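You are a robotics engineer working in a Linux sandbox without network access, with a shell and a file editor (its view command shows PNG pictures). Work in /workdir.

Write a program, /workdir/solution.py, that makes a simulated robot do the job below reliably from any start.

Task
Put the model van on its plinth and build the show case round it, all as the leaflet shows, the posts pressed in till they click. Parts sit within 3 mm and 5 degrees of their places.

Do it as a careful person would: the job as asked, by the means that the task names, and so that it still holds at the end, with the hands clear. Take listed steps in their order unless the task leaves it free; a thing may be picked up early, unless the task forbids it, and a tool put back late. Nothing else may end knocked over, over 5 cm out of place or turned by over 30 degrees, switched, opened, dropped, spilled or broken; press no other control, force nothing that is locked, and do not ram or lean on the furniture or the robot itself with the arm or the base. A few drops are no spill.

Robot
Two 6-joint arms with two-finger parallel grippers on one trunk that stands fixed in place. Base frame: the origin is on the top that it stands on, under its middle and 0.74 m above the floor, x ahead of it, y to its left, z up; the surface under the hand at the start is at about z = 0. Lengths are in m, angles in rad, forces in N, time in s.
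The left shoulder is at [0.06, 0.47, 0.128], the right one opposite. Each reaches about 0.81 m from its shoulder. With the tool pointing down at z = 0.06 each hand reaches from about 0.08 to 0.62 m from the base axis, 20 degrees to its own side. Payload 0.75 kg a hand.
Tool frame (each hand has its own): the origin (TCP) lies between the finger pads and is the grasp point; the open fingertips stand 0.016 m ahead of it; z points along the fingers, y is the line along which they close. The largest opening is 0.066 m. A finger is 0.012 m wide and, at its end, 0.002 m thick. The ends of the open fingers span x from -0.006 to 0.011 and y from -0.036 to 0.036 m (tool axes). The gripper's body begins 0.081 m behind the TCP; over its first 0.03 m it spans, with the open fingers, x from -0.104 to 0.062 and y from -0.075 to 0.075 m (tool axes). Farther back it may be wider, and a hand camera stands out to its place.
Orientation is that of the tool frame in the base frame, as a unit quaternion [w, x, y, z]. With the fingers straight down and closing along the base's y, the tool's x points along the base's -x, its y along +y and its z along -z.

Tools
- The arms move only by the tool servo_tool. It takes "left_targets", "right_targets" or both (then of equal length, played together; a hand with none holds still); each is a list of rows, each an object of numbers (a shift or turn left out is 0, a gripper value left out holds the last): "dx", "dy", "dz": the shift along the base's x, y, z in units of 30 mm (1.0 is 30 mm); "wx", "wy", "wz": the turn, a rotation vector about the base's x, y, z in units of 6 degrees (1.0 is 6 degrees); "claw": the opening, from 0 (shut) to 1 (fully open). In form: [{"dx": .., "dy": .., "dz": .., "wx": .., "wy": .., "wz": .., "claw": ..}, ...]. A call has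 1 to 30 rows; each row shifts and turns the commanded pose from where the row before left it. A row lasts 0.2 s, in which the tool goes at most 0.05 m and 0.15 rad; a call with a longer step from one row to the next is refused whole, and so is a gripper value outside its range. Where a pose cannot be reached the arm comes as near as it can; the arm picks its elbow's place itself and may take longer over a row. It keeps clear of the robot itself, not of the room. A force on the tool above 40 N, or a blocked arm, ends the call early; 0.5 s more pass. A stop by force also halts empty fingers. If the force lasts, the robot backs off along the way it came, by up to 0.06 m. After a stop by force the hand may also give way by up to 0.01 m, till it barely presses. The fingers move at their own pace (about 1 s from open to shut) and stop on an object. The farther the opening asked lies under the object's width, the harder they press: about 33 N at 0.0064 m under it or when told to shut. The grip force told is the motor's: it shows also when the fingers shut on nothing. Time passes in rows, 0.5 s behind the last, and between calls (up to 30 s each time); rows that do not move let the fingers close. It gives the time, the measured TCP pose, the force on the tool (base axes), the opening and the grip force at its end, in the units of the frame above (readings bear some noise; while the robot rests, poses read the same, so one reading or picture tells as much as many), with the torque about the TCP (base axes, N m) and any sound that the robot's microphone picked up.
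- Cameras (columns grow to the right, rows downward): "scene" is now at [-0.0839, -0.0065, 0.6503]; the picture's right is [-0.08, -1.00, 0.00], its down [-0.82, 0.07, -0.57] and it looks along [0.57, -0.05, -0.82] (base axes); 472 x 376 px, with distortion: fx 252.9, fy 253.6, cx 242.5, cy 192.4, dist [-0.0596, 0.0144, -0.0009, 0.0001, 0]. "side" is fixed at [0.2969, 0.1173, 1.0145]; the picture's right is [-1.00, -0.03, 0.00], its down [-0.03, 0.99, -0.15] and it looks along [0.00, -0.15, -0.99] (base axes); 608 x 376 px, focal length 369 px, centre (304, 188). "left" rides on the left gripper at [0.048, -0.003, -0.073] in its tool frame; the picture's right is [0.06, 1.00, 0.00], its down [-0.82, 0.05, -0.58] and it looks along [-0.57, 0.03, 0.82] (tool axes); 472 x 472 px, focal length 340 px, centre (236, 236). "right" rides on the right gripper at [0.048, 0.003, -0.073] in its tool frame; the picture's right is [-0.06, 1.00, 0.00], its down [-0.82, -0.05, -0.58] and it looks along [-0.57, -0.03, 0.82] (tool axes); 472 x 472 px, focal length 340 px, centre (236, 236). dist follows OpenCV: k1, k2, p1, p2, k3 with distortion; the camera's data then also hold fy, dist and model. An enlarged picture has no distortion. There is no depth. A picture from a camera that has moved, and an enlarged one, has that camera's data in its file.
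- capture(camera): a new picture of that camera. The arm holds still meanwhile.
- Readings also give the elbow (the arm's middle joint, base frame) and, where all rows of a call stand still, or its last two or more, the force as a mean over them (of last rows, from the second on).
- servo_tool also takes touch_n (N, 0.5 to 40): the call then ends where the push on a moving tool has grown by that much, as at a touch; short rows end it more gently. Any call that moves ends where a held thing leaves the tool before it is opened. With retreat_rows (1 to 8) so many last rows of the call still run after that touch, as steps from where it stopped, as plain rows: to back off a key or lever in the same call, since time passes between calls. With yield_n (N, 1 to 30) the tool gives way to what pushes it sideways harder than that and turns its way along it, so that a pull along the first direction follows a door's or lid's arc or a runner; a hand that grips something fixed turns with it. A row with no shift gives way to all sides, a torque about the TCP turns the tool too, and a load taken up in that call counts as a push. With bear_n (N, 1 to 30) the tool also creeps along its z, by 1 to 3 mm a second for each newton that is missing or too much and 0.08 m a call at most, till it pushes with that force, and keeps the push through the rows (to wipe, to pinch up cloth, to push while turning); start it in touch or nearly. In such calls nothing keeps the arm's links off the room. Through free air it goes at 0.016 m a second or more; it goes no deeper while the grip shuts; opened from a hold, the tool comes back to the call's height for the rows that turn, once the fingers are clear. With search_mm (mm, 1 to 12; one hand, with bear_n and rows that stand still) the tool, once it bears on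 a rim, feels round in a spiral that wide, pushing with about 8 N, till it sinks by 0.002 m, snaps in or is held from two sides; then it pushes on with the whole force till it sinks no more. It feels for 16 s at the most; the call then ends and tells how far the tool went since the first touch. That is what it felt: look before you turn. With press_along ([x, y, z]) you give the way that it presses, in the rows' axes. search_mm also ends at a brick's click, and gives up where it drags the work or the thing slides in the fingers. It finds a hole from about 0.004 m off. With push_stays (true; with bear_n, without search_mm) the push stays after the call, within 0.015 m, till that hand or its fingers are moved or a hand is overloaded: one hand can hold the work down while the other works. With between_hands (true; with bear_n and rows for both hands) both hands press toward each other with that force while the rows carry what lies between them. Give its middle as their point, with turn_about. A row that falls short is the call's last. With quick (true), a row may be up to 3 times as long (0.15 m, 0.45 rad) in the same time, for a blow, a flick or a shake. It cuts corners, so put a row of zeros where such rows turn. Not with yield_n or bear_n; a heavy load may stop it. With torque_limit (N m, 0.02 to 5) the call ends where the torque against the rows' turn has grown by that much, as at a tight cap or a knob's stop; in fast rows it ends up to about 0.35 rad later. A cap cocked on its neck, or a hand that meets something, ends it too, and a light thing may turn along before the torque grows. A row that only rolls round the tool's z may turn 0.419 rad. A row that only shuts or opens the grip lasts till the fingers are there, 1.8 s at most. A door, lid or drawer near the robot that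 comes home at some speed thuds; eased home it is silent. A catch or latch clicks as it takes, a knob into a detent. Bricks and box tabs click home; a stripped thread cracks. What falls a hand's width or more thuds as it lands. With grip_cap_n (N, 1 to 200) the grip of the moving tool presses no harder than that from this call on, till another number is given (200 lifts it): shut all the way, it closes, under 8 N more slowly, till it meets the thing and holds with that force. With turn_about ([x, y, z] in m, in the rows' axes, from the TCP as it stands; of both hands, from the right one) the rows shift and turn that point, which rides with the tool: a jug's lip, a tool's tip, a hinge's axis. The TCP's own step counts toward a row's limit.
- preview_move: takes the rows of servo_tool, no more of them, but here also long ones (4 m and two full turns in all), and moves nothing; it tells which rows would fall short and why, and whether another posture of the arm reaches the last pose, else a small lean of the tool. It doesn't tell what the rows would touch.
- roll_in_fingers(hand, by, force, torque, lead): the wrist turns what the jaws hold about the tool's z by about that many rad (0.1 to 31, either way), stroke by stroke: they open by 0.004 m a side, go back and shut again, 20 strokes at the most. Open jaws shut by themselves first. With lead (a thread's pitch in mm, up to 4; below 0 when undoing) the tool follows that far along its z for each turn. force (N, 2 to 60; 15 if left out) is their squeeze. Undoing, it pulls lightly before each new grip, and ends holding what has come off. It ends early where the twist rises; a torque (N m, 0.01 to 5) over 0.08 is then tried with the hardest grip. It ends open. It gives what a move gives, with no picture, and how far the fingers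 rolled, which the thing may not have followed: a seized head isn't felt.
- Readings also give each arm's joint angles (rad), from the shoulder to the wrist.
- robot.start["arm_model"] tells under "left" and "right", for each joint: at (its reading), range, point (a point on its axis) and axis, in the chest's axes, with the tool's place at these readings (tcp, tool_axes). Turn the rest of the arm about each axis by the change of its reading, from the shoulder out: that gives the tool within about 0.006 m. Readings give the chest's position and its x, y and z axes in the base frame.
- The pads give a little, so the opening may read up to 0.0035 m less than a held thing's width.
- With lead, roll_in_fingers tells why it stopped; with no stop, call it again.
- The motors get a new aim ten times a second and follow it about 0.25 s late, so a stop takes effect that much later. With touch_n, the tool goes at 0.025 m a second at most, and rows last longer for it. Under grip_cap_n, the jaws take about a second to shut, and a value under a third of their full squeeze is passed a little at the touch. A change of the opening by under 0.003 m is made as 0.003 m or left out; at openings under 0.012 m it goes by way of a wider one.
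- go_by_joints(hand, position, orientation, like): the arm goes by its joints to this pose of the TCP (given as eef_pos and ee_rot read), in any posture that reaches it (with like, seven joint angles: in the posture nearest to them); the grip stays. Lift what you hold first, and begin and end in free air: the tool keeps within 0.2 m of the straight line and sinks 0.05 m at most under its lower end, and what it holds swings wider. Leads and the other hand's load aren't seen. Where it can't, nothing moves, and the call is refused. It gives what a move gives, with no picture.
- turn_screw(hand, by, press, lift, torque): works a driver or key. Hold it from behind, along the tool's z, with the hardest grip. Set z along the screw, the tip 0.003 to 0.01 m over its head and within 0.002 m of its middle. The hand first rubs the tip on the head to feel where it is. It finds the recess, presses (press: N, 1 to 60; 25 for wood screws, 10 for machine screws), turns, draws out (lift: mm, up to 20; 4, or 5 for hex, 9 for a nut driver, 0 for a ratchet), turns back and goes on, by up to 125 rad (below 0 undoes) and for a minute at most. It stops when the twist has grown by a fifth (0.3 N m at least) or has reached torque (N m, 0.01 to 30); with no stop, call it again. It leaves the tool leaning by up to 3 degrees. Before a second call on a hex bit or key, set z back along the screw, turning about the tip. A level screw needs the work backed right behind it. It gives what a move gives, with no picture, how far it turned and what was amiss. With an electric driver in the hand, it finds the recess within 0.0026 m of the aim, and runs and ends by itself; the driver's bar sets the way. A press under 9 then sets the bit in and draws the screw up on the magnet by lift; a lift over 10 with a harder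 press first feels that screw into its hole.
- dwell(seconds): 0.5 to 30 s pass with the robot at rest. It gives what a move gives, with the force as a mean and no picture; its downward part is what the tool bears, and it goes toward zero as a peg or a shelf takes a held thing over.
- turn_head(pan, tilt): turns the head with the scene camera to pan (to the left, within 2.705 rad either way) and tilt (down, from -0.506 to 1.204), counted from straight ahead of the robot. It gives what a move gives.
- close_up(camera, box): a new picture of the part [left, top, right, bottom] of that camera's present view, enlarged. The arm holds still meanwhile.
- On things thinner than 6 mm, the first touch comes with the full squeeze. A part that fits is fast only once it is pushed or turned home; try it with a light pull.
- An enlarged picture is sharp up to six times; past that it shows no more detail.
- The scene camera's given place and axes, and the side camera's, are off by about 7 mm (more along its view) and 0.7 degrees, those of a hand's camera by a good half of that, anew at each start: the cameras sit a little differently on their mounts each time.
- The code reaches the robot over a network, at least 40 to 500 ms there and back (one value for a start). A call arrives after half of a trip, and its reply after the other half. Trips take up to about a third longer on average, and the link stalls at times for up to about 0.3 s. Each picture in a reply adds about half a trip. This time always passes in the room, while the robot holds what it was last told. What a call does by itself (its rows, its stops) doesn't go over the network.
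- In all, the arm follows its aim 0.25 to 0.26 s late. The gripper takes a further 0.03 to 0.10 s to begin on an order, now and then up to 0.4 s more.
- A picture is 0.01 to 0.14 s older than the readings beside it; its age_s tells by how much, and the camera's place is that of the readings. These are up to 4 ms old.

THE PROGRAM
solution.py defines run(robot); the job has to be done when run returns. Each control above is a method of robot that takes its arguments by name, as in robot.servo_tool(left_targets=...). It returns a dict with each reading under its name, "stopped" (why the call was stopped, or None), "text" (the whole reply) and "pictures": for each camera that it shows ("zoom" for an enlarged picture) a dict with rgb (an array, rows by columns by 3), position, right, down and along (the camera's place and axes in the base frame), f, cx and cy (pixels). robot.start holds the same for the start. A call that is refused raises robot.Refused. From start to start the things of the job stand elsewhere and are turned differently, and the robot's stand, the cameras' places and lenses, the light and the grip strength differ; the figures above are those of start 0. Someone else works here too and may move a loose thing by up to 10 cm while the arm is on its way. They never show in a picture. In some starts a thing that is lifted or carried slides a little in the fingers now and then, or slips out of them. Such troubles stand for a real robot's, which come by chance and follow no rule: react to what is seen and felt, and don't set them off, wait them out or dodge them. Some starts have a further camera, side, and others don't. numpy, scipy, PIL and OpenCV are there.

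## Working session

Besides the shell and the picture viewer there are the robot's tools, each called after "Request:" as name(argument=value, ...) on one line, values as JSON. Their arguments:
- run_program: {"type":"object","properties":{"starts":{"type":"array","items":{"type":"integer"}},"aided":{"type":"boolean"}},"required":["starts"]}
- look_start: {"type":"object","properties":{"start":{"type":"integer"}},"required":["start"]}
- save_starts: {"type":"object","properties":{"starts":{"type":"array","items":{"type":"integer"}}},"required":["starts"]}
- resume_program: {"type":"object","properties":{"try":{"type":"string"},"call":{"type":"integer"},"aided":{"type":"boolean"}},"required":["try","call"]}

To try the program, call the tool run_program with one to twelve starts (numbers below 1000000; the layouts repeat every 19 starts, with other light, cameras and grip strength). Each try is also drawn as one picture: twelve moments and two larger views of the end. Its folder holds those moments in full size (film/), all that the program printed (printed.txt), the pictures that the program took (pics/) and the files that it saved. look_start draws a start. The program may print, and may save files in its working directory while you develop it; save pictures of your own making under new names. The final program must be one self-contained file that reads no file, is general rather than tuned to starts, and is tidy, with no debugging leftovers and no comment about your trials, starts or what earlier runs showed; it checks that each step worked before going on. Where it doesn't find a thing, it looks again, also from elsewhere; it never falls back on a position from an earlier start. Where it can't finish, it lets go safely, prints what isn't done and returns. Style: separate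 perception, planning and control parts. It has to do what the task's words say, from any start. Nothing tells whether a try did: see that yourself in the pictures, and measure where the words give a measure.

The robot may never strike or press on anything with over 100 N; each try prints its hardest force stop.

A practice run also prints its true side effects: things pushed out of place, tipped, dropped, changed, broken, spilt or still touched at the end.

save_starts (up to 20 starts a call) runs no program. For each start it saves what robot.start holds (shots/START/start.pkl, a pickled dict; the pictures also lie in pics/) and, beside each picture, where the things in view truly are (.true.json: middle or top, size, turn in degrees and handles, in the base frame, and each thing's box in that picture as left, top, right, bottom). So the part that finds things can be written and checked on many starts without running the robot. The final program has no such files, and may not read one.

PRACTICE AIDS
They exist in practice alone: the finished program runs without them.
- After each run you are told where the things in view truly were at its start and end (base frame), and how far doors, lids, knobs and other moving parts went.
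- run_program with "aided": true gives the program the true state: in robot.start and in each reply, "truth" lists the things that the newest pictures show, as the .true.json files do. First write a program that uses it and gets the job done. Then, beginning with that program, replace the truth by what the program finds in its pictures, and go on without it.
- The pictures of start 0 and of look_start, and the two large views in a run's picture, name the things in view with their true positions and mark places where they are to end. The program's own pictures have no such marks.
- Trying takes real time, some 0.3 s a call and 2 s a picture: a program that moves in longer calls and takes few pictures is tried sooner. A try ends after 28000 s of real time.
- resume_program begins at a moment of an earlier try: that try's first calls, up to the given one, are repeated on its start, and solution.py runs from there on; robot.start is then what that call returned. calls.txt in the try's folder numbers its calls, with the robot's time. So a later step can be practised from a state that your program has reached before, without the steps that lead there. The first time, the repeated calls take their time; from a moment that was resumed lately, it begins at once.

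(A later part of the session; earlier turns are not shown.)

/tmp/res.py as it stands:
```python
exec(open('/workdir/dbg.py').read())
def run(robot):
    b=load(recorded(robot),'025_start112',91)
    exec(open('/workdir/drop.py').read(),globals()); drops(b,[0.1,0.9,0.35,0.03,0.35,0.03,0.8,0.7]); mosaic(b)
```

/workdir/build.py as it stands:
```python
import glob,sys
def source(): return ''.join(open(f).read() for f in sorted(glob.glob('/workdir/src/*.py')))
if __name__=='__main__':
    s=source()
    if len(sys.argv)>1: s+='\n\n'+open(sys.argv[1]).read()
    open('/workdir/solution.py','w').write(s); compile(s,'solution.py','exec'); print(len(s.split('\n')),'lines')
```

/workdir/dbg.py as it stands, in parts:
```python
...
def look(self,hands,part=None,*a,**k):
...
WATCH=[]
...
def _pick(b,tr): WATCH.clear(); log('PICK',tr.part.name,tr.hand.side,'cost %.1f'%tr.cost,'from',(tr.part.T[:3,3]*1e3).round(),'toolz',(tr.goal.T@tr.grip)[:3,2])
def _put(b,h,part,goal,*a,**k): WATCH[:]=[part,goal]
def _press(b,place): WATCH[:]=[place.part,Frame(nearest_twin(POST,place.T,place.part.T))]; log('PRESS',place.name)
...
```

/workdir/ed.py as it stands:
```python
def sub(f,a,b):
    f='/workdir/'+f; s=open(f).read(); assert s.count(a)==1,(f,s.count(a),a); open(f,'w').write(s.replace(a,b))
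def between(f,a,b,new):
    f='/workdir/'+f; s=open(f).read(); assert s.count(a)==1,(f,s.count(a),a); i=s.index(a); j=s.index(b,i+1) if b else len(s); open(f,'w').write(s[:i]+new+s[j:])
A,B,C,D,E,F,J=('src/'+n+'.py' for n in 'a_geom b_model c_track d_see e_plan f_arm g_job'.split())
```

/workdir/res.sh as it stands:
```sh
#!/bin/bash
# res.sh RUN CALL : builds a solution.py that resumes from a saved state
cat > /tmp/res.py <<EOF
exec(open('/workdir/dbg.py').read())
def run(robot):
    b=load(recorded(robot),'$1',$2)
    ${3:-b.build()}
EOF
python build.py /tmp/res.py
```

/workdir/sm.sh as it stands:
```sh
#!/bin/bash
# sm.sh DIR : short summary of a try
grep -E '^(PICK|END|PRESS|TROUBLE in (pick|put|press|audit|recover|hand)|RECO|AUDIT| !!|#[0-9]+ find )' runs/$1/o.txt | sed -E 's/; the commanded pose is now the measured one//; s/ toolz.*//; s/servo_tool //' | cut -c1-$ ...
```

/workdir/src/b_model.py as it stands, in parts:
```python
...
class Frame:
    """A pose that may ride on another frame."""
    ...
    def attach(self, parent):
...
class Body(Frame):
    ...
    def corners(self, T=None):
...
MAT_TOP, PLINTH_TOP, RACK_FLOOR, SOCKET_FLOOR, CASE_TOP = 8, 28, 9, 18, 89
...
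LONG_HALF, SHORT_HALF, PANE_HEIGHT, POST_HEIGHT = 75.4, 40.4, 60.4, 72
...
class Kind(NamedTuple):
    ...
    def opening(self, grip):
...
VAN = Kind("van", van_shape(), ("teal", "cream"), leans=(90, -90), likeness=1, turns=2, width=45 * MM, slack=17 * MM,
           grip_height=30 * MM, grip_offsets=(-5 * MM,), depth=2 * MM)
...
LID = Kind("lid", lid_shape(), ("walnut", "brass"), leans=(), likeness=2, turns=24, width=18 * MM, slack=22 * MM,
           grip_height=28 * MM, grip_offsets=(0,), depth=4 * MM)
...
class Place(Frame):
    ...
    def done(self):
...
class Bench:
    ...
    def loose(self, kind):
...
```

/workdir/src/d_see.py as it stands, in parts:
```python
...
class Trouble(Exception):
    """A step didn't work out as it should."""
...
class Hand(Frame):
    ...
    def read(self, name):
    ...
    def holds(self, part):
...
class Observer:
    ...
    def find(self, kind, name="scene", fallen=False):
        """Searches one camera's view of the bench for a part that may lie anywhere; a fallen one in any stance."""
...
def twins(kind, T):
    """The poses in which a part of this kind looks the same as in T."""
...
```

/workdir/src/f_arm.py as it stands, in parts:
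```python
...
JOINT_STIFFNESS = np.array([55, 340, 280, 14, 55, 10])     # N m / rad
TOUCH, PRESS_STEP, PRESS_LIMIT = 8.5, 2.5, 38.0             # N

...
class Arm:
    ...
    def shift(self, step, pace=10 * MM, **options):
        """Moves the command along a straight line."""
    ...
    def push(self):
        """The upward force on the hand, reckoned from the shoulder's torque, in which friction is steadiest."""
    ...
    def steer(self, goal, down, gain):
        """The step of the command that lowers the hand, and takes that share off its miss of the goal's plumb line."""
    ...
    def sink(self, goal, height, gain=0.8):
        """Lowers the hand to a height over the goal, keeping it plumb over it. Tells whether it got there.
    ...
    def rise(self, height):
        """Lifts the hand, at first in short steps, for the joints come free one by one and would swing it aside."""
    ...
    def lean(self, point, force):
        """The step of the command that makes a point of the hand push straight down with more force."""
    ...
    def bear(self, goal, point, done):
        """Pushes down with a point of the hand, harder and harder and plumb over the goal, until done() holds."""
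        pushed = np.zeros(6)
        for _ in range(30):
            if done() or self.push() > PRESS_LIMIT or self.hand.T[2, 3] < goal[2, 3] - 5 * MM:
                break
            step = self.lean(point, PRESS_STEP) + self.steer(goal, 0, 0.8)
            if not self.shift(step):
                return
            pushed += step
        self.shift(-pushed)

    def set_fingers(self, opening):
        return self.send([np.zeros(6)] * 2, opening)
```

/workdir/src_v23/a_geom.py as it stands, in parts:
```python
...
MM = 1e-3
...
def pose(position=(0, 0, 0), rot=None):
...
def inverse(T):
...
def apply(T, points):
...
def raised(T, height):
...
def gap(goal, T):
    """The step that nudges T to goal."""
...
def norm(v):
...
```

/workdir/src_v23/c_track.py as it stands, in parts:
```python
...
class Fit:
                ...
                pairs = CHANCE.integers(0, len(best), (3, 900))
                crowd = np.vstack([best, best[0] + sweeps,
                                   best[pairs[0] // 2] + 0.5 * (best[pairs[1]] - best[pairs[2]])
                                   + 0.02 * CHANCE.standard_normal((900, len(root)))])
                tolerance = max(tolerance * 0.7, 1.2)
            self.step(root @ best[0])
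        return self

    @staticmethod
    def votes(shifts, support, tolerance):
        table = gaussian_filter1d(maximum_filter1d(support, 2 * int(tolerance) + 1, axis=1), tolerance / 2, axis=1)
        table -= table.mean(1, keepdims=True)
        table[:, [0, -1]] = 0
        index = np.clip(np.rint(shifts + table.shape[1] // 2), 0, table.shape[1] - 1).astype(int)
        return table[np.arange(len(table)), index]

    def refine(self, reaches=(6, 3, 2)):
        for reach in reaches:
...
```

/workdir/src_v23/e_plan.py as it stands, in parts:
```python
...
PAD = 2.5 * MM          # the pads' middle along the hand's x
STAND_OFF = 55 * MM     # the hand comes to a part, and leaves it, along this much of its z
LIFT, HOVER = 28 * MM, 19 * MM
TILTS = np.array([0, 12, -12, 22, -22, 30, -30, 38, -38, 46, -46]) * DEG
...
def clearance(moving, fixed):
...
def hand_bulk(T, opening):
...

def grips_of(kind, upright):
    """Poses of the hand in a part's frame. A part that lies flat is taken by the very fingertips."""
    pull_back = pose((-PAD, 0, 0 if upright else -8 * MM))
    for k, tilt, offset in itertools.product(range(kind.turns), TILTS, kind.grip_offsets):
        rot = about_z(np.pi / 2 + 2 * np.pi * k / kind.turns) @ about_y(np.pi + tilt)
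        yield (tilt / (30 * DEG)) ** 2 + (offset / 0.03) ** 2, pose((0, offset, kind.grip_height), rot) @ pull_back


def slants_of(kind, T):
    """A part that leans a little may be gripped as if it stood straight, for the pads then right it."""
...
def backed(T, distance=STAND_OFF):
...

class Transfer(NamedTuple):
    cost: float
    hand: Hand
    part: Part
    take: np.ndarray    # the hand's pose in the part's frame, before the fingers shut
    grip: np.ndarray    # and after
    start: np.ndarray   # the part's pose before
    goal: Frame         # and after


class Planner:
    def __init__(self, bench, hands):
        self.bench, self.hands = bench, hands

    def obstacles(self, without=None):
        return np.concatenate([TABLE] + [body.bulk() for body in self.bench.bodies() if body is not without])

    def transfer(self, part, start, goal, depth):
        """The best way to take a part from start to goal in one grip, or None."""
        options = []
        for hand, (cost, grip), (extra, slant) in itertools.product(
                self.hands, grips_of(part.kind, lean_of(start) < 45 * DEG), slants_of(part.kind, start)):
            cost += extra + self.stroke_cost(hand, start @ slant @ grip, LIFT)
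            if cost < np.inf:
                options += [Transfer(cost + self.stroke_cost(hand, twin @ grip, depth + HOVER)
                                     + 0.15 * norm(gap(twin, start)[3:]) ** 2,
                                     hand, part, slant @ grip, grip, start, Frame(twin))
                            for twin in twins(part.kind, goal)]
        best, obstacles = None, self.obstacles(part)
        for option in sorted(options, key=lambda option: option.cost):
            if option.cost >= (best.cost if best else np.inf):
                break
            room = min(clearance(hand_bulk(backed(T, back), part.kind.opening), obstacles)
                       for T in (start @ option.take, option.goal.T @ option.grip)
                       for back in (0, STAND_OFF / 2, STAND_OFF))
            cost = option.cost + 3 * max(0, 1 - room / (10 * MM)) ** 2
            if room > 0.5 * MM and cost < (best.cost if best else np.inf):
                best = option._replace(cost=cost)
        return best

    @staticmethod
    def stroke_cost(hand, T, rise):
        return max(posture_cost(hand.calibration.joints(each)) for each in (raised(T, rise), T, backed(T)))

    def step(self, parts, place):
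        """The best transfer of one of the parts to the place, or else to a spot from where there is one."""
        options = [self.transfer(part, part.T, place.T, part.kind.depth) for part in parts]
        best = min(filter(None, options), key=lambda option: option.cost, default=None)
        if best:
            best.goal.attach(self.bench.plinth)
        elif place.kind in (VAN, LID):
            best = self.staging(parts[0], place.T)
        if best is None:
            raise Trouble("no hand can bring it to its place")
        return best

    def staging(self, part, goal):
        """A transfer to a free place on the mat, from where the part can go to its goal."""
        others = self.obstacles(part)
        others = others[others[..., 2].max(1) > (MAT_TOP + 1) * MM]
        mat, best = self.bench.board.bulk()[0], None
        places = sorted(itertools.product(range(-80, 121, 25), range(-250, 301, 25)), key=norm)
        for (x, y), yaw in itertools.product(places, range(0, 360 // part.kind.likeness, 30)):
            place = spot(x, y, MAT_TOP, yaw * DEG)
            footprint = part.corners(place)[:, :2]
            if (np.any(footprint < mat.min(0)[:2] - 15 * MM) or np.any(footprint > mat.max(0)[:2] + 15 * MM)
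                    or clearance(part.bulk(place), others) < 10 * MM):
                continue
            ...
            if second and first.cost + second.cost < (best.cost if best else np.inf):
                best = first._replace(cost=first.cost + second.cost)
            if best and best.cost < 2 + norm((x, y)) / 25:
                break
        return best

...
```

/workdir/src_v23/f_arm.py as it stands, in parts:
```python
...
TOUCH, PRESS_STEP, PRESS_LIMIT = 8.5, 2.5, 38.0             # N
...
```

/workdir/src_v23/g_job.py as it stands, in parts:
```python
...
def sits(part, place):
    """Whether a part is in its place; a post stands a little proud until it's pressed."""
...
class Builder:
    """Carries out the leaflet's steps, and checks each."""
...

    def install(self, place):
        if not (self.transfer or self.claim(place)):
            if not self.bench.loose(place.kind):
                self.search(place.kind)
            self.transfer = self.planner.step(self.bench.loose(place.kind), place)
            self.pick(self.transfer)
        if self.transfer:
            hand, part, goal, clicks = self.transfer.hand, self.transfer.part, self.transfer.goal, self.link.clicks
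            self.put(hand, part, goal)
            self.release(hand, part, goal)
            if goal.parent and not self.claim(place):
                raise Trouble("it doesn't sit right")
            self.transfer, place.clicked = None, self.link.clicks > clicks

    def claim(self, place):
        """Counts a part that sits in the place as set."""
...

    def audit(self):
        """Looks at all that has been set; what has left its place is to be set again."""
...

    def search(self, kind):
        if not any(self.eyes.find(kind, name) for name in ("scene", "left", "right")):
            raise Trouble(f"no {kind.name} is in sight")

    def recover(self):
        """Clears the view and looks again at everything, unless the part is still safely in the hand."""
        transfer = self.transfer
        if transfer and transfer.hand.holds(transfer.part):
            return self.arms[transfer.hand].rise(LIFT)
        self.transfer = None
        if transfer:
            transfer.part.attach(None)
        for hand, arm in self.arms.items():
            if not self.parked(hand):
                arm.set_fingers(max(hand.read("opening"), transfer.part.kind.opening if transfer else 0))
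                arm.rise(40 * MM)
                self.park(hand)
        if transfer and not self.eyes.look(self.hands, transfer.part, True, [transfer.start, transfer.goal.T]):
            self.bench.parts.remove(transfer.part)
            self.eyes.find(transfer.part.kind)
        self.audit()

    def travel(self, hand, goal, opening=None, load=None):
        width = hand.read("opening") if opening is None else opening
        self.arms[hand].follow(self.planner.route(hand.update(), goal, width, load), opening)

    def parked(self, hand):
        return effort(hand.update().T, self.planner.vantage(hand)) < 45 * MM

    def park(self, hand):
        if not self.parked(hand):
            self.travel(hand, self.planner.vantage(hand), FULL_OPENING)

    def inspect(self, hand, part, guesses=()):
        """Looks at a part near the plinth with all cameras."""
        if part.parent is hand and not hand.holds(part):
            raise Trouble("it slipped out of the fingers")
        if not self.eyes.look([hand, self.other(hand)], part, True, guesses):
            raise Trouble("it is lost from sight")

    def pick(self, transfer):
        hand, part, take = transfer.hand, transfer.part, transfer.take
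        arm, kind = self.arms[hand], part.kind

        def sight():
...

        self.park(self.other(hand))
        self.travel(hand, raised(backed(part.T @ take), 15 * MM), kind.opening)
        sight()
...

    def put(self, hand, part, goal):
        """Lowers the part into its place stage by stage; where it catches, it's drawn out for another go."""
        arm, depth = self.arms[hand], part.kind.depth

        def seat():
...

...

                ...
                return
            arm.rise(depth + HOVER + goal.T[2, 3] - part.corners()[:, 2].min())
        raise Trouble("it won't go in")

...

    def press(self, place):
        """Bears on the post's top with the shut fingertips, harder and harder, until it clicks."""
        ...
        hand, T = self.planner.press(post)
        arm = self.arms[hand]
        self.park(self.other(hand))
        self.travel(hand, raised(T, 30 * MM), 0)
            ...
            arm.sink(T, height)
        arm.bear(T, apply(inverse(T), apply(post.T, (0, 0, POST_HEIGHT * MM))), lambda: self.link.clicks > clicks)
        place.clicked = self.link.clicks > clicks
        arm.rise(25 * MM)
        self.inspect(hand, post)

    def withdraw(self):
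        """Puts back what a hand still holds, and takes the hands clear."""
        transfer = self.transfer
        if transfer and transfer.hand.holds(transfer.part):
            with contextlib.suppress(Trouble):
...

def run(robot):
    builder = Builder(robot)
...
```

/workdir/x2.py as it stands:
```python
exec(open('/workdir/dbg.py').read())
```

```bash
cd /workdir && cp -r src src_v26pre && cat > /tmp/e1.py <<'EOF'
from ed import *
between(E,'class Transfer(NamedTuple):','class Planner:','''class Transfer:
    """One grip's move of a part from start to goal, which are frames that ride on the board or the plinth."""

    def __init__(self, cost, hand, part, take, grip, start, goal):
        self.cost, self.hand, self.part, self.start, self.goal = cost, hand, part, Frame(start), Frame(goal)
        self.take, self.grip = take, grip   # the hand's pose in the part's frame, before and after the fingers shut
        self.opening, self.setbacks = part.kind.opening(grip), 0


''')
between(E,'    def __init__(self, bench, hands):\n        self.bench, self.hands = bench, hands','    def obstacles','''    def __init__(self, bench, hands):
        self.bench, self.hands, self.failed = bench, hands, []

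''')
between(E,'    def transfer(self, part, start, goal, depth):','    @staticmethod\n    def stroke_cost','''    def transfer(self, part, start, goal, depth):
        """The best way to take a part from start to goal in one grip, or None."""
        options = []
        for hand, (cost, grip), (extra, slant) in itertools.product(
                self.hands, grips_of(part.kind), slants_of(part.kind, start)):
            cost += extra + self.stroke_cost(hand, start @ slant @ grip, LIFT) + self.distrust(hand, part, grip)
            if cost < np.inf:
                options += [Transfer(cost + self.stroke_cost(hand, twin @ grip, depth + HOVER)
                                     + 0.15 * norm(gap(twin, start)[3:]) ** 2,
                                     hand, part, slant @ grip, grip, start, twin)
                            for twin in twins(part.kind, goal)]
        best, obstacles = None, self.obstacles(part)
        for option in sorted(options, key=lambda option: option.cost):
            if option.cost >= (best.cost if best else np.inf):
                break
            room = min(clearance(hand_bulk(backed(T, back), option.opening), obstacles)
                       for T in (start @ option.take, option.goal.T @ option.grip)
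                       for back in (0, STAND_OFF / 2, STAND_OFF))
            option.cost += 3 * max(0, 1 - room / (10 * MM)) ** 2
            if room > 0.5 * MM and option.cost < (best.cost if best else np.inf):
                best = option
        return best

    def distrust(self, hand, part, grip):
        """A grip that has failed more than once is avoided."""
        count = sum(old.hand is hand and old.part is part and np.allclose(old.grip, grip) for old in self.failed)
        return 2.0 * max(0, count - 1)

''')
sub(E,'''        if best:
            best.goal.attach(self.bench.plinth)
        elif place.kind in (VAN, LID):
            best = self.staging(parts[0], place.T)
        if best is None:
            raise Trouble("no hand can bring it to its place")
        return best
''','''        direct = best is not None
        if not direct and place.kind in (VAN, LID):
            best = self.staging(parts[0], place.T)
        if best is None:
            raise Trouble("no hand can bring it to its place")
        best.start.attach(self.bench.board)
        best.goal.attach(self.bench.plinth if direct else self.bench.board)
        return best
''')
sub(E,"                best = first._replace(cost=first.cost + second.cost)\n","                first.cost += second.cost\n                best = first\n")
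sub(E,'''def grips_of(kind, upright):
    """Poses of the hand in a part's frame. A part that lies flat is taken by the very fingertips."""
    pull_back = pose((-PAD, 0, 0 if upright else -8 * MM))
''','''def grips_of(kind):
    """Poses of the hand in a part's frame, each with its cost."""
''')
sub(E,"pose((0, offset, kind.grip_height), rot) @ pull_back","pose((0, offset, kind.grip_height), rot) @ pose((-PAD, 0, 0))")

between(J,'    def install(self, place):','    def claim','''    def install(self, place):
        if not (self.transfer or self.claim(place)):
            if not self.bench.loose(place.kind):
                self.search(place.kind)
            self.transfer = self.planner.step(self.bench.loose(place.kind), place)
            self.pick(self.transfer)
        if transfer := self.transfer:
            clicks = self.link.clicks
            self.put(transfer, transfer.goal, place.kind.depth)
            self.release(transfer, transfer.goal)
            if transfer.goal.parent is self.bench.plinth and not self.claim(place):
                raise Trouble("it doesn't sit right")
            self.transfer, place.clicked = None, self.link.clicks > clicks

''')
between(J,'    def search(self, kind):','    def travel','''    def search(self, kind):
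        if not any(self.eyes.find(kind, name, fallen=True) for name in ("scene", "left", "right")):
            raise Trouble(f"no {kind.name} is in sight")

    def recover(self):
        """Clears the view and looks at everything again. A part that is still in the hand gets one more go."""
        if transfer := self.transfer:
            hand, part = transfer.hand, transfer.part
            transfer.setbacks += 1
            self.planner.failed.append(transfer)
            if hand.holds(part) and transfer.setbacks == 1:
                self.bring_back(transfer)
                return self.inspect(hand, part)
        self.withdraw()
        if transfer and not self.eyes.look(self.hands, part, True, [transfer.start.T, transfer.goal.T]):
            self.bench.parts.remove(part)
            self.eyes.find(part.kind, fallen=True)
        self.transfer = None
        self.audit()

    def withdraw(self):
        """Puts back what a hand still holds, and takes the hands clear."""
        if transfer := self.transfer:
            if transfer.hand.holds(transfer.part):
                with contextlib.suppress(Trouble):
                    self.put_back(transfer)
            transfer.part.attach(None)
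        for hand, arm in self.arms.items():
            if not self.parked(hand):
                arm.set_fingers(max(hand.read("opening"), transfer.opening if transfer else 0))
                arm.rise(40 * MM)
                self.park(hand)

    def bring_back(self, transfer):
        self.draw_out(transfer, transfer.goal, transfer.part.kind.depth)
        seat = transfer.start.T @ inverse(transfer.part.local)
        self.travel(transfer.hand, raised(seat, RACK_DEPTH + HOVER), load=transfer.part)

    def put_back(self, transfer):
        """Lowers the part to where it came from: by sight, or failing that by touch."""
        self.bring_back(transfer)
        with contextlib.suppress(Trouble):
            return self.put(transfer, transfer.start, RACK_DEPTH)
        self.arms[transfer.hand].sink(transfer.start.T @ inverse(transfer.part.local), 1 * MM)

''')
sub(J,"        arm, kind = self.arms[hand], part.kind\n","        arm = self.arms[hand]\n")
sub(J,"15 * MM), kind.opening)","15 * MM), transfer.opening)")
sub(J,'''    def put(self, hand, part, goal):
        """Lowers the part into its place stage by stage; where it catches, it's drawn out for another go."""
        arm, depth = self.arms[hand], part.kind.depth
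''','''    def put(self, transfer, goal, depth):
        """Lowers the part into its place stage by stage; where it catches, it's drawn out for another go."""
        hand, part, arm = transfer.hand, transfer.part, self.arms[transfer.hand]
''')
between(J,'            arm.rise(depth + HOVER + goal.T[2, 3]','    def press','''            self.draw_out(transfer, goal, depth)
        raise Trouble("it won't go in")

    def draw_out(self, transfer, goal, depth):
        height = goal.T[2, 3] + depth + HOVER - transfer.part.corners()[:, 2].min()
        if height > 5 * MM:
            self.arms[transfer.hand].rise(height)

    def release(self, transfer, goal):
        transfer.part.attach(None)
        self.arms[transfer.hand].set_fingers(transfer.opening)
        self.arms[transfer.hand].rise(40 * MM)
        self.inspect(transfer.hand, transfer.part, [goal.T])

''')
between(J,'''    def withdraw(self):
        """Puts back what a hand still holds, and takes the hands clear."""
        transfer = self.transfer
''','def run(robot)','\n')
sub(J,'''        arm.bear(T, apply(inverse(T), apply(post.T, (0, 0, POST_HEIGHT * MM))), lambda: self.link.clicks > clicks)
        place.clicked = self.link.clicks > clicks
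        arm.rise(25 * MM)
        self.inspect(hand, post)
''','''        top = apply(inverse(T) @ post.T, (0, 0, POST_HEIGHT * MM))
        force = arm.bear(T, top, lambda: self.link.clicks > clicks)
        place.clicked = self.link.clicks > clicks
        arm.rise(25 * MM)
        self.inspect(hand, post)
        if force > PRESS_LIMIT and sits(post, place) and gap(post.T, place.T)[2] < 0.8 * MM:
            place.clicked = True    # it is home and yields no further, so its click went unheard
''')
sub(F,'''        """Pushes down with a point of the hand, harder and harder and plumb over the goal, until done() holds."""
        pushed = np.zeros(6)
        for _ in range(30):
            if done() or self.push() > PRESS_LIMIT or self.hand.T[2, 3] < goal[2, 3] - 5 * MM:
                break
            step = self.lean(point, PRESS_STEP) + self.steer(goal, 0, 0.8)
            if not self.shift(step):
                return
            pushed += step
        self.shift(-pushed)
''','''        """Pushes down with a point of the hand, harder and harder and plumb over the goal, until done() holds.

        Returns the force that it came to.
        """
        pushed = np.zeros(6)
        for _ in range(30):
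            force = self.push()
            if done() or force > PRESS_LIMIT or self.hand.T[2, 3] < goal[2, 3] - 5 * MM:
                break
            step = self.lean(point, PRESS_STEP) + self.steer(goal, 0, 0.8)
            if not self.shift(step):
                return STOP_FORCE
            pushed += step
        self.shift(-pushed)
        return force
''')
sub(F,"TOUCH, PRESS_STEP, PRESS_LIMIT = 8.5, 2.5, 38.0             # N","TOUCH, PRESS_STEP, PRESS_LIMIT, STOP_FORCE = 8.5, 2.5, 38.0, 40.0     # N")
sub(E,"LIFT, HOVER = 28 * MM, 19 * MM","LIFT, HOVER, RACK_DEPTH = 28 * MM, 19 * MM, 12 * MM")
sub('dbg.py',"def _put(b,h,part,goal,*a,**k): WATCH[:]=[part,goal]","def _put(b,tr,goal,*a,**k): WATCH[:]=[tr.part,goal]")
EOF
python /tmp/e1.py 2>&1 | tail -3 || true; PYTHONPATH=. python /tmp/e1.py; python build.py x2.py; sed -n '/def press/,$p' src/g_job.py; python snapf.py 025_start11{0..9}
```

```text
1900 lines
    def press(self, place):
        """Bears on the post's top with the shut fingertips, harder and harder, until it clicks."""
        post, clicks = place.part, self.link.clicks
        hand, T = self.planner.press(post)
        arm = self.arms[hand]
        self.park(self.other(hand))
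        self.travel(hand, raised(T, 30 * MM), 0)
        for height in (8 * MM, -8 * MM):
            self.inspect(hand, post)
            arm.sink(T, height)
        top = apply(inverse(T) @ post.T, (0, 0, POST_HEIGHT * MM))
        force = arm.bear(T, top, lambda: self.link.clicks > clicks)
        place.clicked = self.link.clicks > clicks
        arm.rise(25 * MM)
        self.inspect(hand, post)
        if force > PRESS_LIMIT and sits(post, place) and gap(post.T, place.T)[2] < 0.8 * MM:
            place.clicked = True    # it is home and yields no further, so its click went unheard


def run(robot):
    builder = Builder(robot)
    try:
        builder.survey()
        builder.build()
    except Trouble as trouble:
        print(f"Giving up: {trouble}.")
        with contextlib.suppress(Trouble):
            builder.withdraw()
    left = [place.name for place in builder.bench.places if not place.done()]
    print(f"Not done: {', '.join(left)}." if left else "The show case is built.")
025_start110 18>20(F19) 20>23(F25) 19>22(F28) 26>25(F24)
025_start111 13>16(F20) 14>12(F18) 20>21(F21) 20>18(F19)
025_start112 18>18(F26) 21>23(F22) 21>22(F25) 23>23(F27)
025_start113 25>25(F24) 24>23(F25) 15>16(F15) 18>19(F24)
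025_start114 24>26(F27) 17>20(F21) 13>14(F18) 25>28(F28)
025_start115 16>17(F23) 22>22(F28) 20>24(F22) 22>25(F23)
025_start116 22>24(F28) 12>15(F14) 22>23(F28) 17>20(F19)
025_start117 17>18(F17) 22>21(F23) 15>14(F25) 16>17(F16)
025_start118 21>24(F22) 20>20(F26) 15>17(F17) 25>27(F28)
025_start119 17>17(F22) 8>11(F15) 23>28(F26) 14>14(F14)Traceback (most recent call last):
  File "/tmp/e1.py", line 2, in <module>
    between(E,'class Transfer(NamedTuple):','class Planner:','''class Transfer:
    ~~~~~~~^^^^^^^^^^^^^^^^^^^^^^^^^^^^^^^^^^^^^^^^^^^^^^^^^^^^^^^^^^^^^^^^^^^^
        """One grip's move of a part from start to goal, which are frames that ride on the board or the plinth."""
        ^^^^^^^^^^^^^^^^^^^^^^^^^^^^^^^^^^^^^^^^^^^^^^^^^^^^^^^^^^^^^^^^^^^^^^^^^^^^^^^^^^^^^^^^^^^^^^^^^^^^^^^^^^
    ...<6 lines>...
    
    
    ''')
    ^^^^
  File "/workdir/ed.py", line 4, in between
    f='/workdir/'+f; s=open(f).read(); assert s.count(a)==1,(f,s.count(a),a); i=s.index(a); j=s.index(b,i+1) if b else len(s); open(f,'w').write(s[:i]+new+s[j:])
                                              ^^^^^^^^^^^^^
AssertionError: ('/workdir/src/e_plan.py', 0, 'class Transfer(NamedTuple):')
```

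```bash
cd /workdir && cat > /tmp/e1.py <<'EOF'
from ed import *
between(J,'    def put_back(self, transfer):','    def travel','''    def put_back(self, transfer):
        """Lowers the part to where it came from, or failing that sets it down where it is."""
        try:
            self.bring_back(transfer)
            self.put(transfer, transfer.start, RACK_DEPTH)
        except Trouble:
            height = transfer.part.corners()[:, 2].min() - MAT_TOP * MM
            self.arms[transfer.hand].sink(raised(transfer.hand.T, -height), 1 * MM)

''')
sub(J,'''                with contextlib.suppress(Trouble):
                    self.put_back(transfer)
''','''                self.put_back(transfer)
''')
EOF
PYTHONPATH=. python /tmp/e1.py; grep -E 'saved|^END' runs/025_start110/o.txt; cat > force.py <<'EOF'
# dev: makes the first two puts of every part fail, to exercise the recovery
def forced(b,names):
    old=Builder.put; n=collections.Counter()
    def put(self,tr,goal,depth):
        if goal is tr.goal and tr.part.name in names and n[tr.part.name]<2:
            n[tr.part.name]+=1; WATCH[:]=[tr.part,goal]
            self.travel(tr.hand,raised(goal.T@inverse(tr.part.local),depth+HOVER),load=tr.part); self.inspect(tr.hand,tr.part)
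            raise Trouble('forced')
        return old(self,tr,goal,depth)
    Builder.put=put
EOF
./res.sh 025_start110 19 "exec(open('/workdir/force.py').read(),globals()); forced(b,('van','post','long pane','short pane','lid')); b.build()"
```

```text
== saved survey at call 19
END van True t=124 [0.7 0.7 0.2 0.1 0.2 -0.3]
== saved done at call 86
END back right post False t=219 [0.1 -0.2 1.6 0.4 -0.1 0]
== saved done at call 156
END back right post True t=277 [0.3 -0.5 0.6 -0.7 -0.1 0.1]
== saved done at call 201
END front right post False t=356 [-0.2 0.1 1.4 0 0.1 -0.2]
== saved done at call 261
END front right post True t=414 [-0.1 0.1 0.4 -0.1 0 0]
== saved done at call 306
END back left post False t=504 [0 -0.1 1.6 0.1 -0.1 -0.1]
== saved done at call 377
END back left post True t=557 [0.2 0.2 0.5 0.2 0 -0.2]
== saved done at call 426
END front left post False t=639 [-0.4 0.4 0.4 0.4 -0.1 0.3]
== saved done at call 493
END front left post True t=696 [-0.1 0.1 0.4 0 0.1 0.1]
== saved done at call 545
== saved audit at call 551
END back pane True t=805 [0.8 -0.1 0.3 0 -0.2 0]
== saved done at call 634
END left pane True t=917 [-0.1 0.3 0.4 -0.2 0 0]
== saved done at call 720
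END right pane True t=1024 [0 0.2 0.6 -0.3 0 0]
== saved done at call 806
END front pane True t=1132 [0.8 0 0.4 0 -0.4 0]
== saved done at call 892
== saved audit at call 918
END lid True t=1262 [0.6 -0.2 0.2 0.2 -0.2 0.3]
== saved done at call 976
== saved audit at call 982
1904 lines
```

Request:
resume_program(try="025_start110", call=19)

```text
start 110: the program ran to its end; ended at 1992 s after 1502 calls; force stops 0; side effects: none; picture: runs/030_start110/film.png
truly, at the start (base frame, m): model van middle [0.46, -0.02, 0.032], turned -87.0 degrees; long pane middle [0.368, -0.256, 0.04], turned -90.0 degrees; short pane middle [0.28, -0.198, 0.04], turned -90.0 degrees; long pane middle [0.453, -0.256, 0.04], turned -90.0 degrees; short pane middle [0.28, -0.32, 0.04], turned -90.0 degrees; case lid middle [0.277, 0.195, 0.023], turned -86.0 degrees; corner post middle [0.428, 0.291, 0.045], turned -90.0 degrees; corner post middle [0.428, 0.241, 0.045], turned -90.0 degrees; corner post middle [0.428, 0.191, 0.045], turned -90.0 degrees; corner post middle [0.428, 0.141, 0.045], turned -90.0 degrees; model plinth middle [0.338, -0.02, 0.018], turned -90.0 degrees; case board middle [0.358, -0.02, 0.011], turned -90.0 degrees; case leaflet middle [0.63, -0.025, 0.133], turned -89.0 degrees; polishing cloth middle [0.315, 0.507, 0.019], its own corners [[0.46, 0.467, 0.001], [0.338, 0.456, 0.001], [0.221, 0.608, 0.018], [0.314, 0.47, 0.042]], 23% lying open; orange t-shirt middle [0.531, -0.501, 0.044], its own corners (two of the hem, then the upper outer ends) [[0.523, -0.408, 0.003], [0.549, -0.512, 0.002], [0.402, -0.421, 0.012], [0.59, -0.433, 0.001]], the middle of its top edge [0.499, -0.612, 0.005], 12% lying open
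truly, at the end (base frame, m): model van middle [0.337, -0.019, 0.049], turned -90.0 degrees; long pane middle [0.292, -0.019, 0.059], turned -90.0 degrees; short pane middle [0.338, -0.099, 0.059], turned -180.0 degrees; long pane middle [0.382, -0.019, 0.059], turned -90.0 degrees; short pane middle [0.337, 0.061, 0.059], turned -180.0 degrees; case lid middle [0.337, -0.02, 0.099], turned -90.0 degrees; corner post middle [0.382, 0.06, 0.054], turned -90.0 degrees; corner post middle [0.382, -0.1, 0.054], turned -90.0 degrees; corner post middle [0.292, 0.06, 0.054], turned -90.0 degrees; corner post middle [0.292, -0.1, 0.054], turned -90.0 degrees; polishing cloth middle [0.315, 0.507, 0.019], its own corners [[0.46, 0.467, 0.001], [0.338, 0.456, 0.001], [0.221, 0.608, 0.018], [0.314, 0.47, 0.042]], 23% lying open; orange t-shirt middle [0.531, -0.501, 0.044], its own corners (two of the hem, then the upper outer ends) [[0.523, -0.408, 0.003], [0.549, -0.512, 0.002], [0.402, -0.421, 0.012], [0.59, -0.433, 0.001]], the middle of its top edge [0.499, -0.612, 0.005], 12% lying open; model plinth middle [0.337, -0.02, 0.018], turned -90.0 degrees
van: forced; looking again
van: forced; looking again
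van: it slipped out of the fingers; looking again
back right post: forced; looking again
back right post: forced; looking again
back pane: forced; looking again
back pane: forced; looking again
left pane: forced; looking again
left pane: forced; looking again
lid: forced; looking again
lid: forced; looking again
```

```bash
cd /workdir && ./sm.sh 030_start110 150 | head -70; grep -n -B12 -A12 'left the tool' runs/030_start110/o.txt | cut -c1-200
```

```text
PICK van right cost 0.9 from [124 1 5]
RECOVER
RECOVER
AUDIT
PICK van right cost 1.2 from [125 2 9]
 !! t=214 stopped in row 5 (right hand): the held thing left the tool []
TROUBLE in put it slipped out of the fingers
RECOVER
AUDIT
PICK van right cost 1.2 from [125 3 9]
END van True t=321 [-0.2 0.4 0.2 0.1 0.1 0.1]
PICK post left cost 2.2 from [90 311 9]
RECOVER
RECOVER
AUDIT
PICK post left cost 2.2 from [90 261 9]
END back right post False t=561 [0.5 -0.3 1.6 0.2 -0.2 0.1]
PRESS back right post
 !! t=609 None ['heard: snap']
END back right post True t=621 [0.3 -0.4 0.7 -0.5 -0.2 0.1]
PICK post left cost 0.9 from [89 161 9]
END front right post False t=696 [-0.3 0.1 1.4 0 0.1 -0.1]
PRESS front right post
 !! t=741 None ['heard: snap']
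END front right post True t=752 [0 0 0.5 -0.1 -0.1 0.1]
PICK post left cost 0.1 from [90 311 9]
END back left post False t=828 [0.1 -0.1 1.4 0.1 -0.1 -0.1]
PRESS back left post
 !! t=872 None ['heard: snap']
END back left post True t=881 [0.3 0.2 0.4 0.2 -0.2 0]
PICK post left cost 0.1 from [89 211 9]
END front left post False t=961 [0.2 -0.3 1.5 -0.1 0 0.2]
PRESS front left post
 !! t=1006 None ['heard: snap']
END front left post True t=1018 [0 0 0.4 0.2 0 -0.1]
AUDIT
PICK long pane right cost 0.9 from [30 -236 9]
RECOVER
RECOVER
AUDIT
PICK long pane right cost 0.9 from [115 -236 9]
END back pane True t=1237 [0.2 -0.1 0.3 0 -0.3 0]
PICK short pane right cost 3.8 from [-58 -300 9]
RECOVER
RECOVER
AUDIT
PICK short pane right cost 3.9 from [-59 -299 9]
END left pane True t=1487 [-0.3 -0.1 0.4 -0.2 0 0.3]
PICK short pane right cost 0.5 from [-59 -178 9]
END right pane True t=1593 [0 0.1 0.6 -0.3 -0.1 0]
PICK long pane right cost 0.2 from [30 -235 9]
END front pane True t=1700 [0.6 -0.1 0.4 -0.1 -0.4 0]
AUDIT
PICK lid left cost 0.6 from [-62 214 10]
RECOVER
RECOVER
AUDIT
PICK lid left cost 0.6 from [-62 214 9]
END lid True t=1979 [-0.4 -0.6 0.2 0 0 0]
AUDIT
84- c129 r n1 cmd[0.8 0.4 -2 0.1 0.1 -0.1] did[-0.2 0 -4.3 -0.1 0.3 -0.1] F[-1 -2 3] op61.9 
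85- c130 r n2 cmd[0 0 0 0 0 0] did[0.4 0.1 0.1 0.3 0.2 0.1] F[-12 -12 0] op45.4 
86- c131 r n1 cmd[0 0 4 0 0 -0] did[-0.5 -0.9 0.4 -0.3 0.2 -0.2] F[-12 -11 -2] op45.4 
87- c132 r n1 cmd[0.4 0.7 4 0.3 -0.2 0.2] did[-0.5 -0.1 0.3 -0.1 0.2 0.2] F[-4 -3 -1] op45.4 
88- c133 r n1 cmd[0.8 0.8 4 0.3 -0.3 0] did[0.7 0.7 2.1 0.2 -0.2 0] F[-12 -12 -4] op45.4 
89- c134 r n1 cmd[0.3 0.2 4 0.2 -0.2 0] did[-0.2 -0.3 0 -0.1 0 0.2] F[-6 -6 -5] op45.4 
90- c135 r n1 cmd[0.4 0.5 4 0.3 -0.2 -0.1] did[1.5 1.5 3.1 0.3 -0.2 -0.5] F[6 4 -3] op45.4 
91- c136 r n1 cmd[-0.8 -0.7 4 0 0 0.2] did[-0.7 0.2 0.3 0.1 0 0.5] F[10 10 -5] op45.4 
92- c137 r n1 cmd[-0.2 -0.9 4 -0.1 0 -0.2] did[-1.1 -1.4 -0.1 -0.3 0.3 0] F[16 14 -6] op45.4 
93- c138 r n1 cmd[0.7 0.2 4 0.2 -0.3 -0.1] did[-0.5 -1.1 0 -0.4 0.3 -0.2] F[3 4 -10] op45.4 
94- c139 r n1 cmd[1.1 1.1 4.1 0.5 -0.6 0] did[2.8 2.2 7.2 0.9 -1 -0.2] F[20 17 -3] op45.4 
95- c140 r n2 cmd[-1.4 -0.8 14.7 -0.3 0.3 0.2] did[-2.2 -2 11.1 -0.6 0.4 0] F[3 3 -10] op45.4 
96: !! servo_tool t=214 stopped in row 5 (right hand): the held thing left the tool; the commanded pose is now the measured one []
97-TROUBLE in put it slipped out of the fingers
98-TROUBLE in install it slipped out of the fingers
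99-RECOVER
100- c142 r n2 cmd[0 0 0 0 0 0] did[-0.2 -0.2 0.1 0 0 0] F[-4 -4 -2] op62.2 
101- c143 r n1 cmd[0 0 4 0 0 -0] did[-0.4 -0.6 2.4 -0.1 0.1 0] F[-13 -11 -6] op62.2 
102- c144 r n1 cmd[0.3 0.5 4 0.1 -0.1 0] did[0.5 0.7 9.5 0.4 -0.2 0.1] F[-18 -16 -5] op62.2 
103- c145 r n3 cmd[-0.2 -0.1 28.1 -0.3 0.2 -0.2] did[0.2 0.1 27.9 0 -0.2 -0.1] F[-17 -17 -7] op62.2 
104- c147 r n34 cmd[-136 -380.6 80.3 18 -78.3 157.8] did[-133.8 -377.5 85.8 4.5 -84.8 155.3] F[11 -1 3] op66.1 
105-#12 look t=230 True [B.98/470 P1.00/159 l.98/345 r.89/177 *.86/305(1:4)] l[0.1 0 0 0 0 0] bd[0.1 0.1 0] pl[-0.1 -0.1 0] part[-1.1 -1.7 -90.7 0 -0.1 0.1]
106-AUDIT
107-== saved audit at call 152
108-PICK van right cost 1.2 from [125 3 9] toolz [0 0.37 -0.93]
```

```bash
cd /workdir && python build.py x2.py && cp -r src src_v31
```

```text
1901 lines
```

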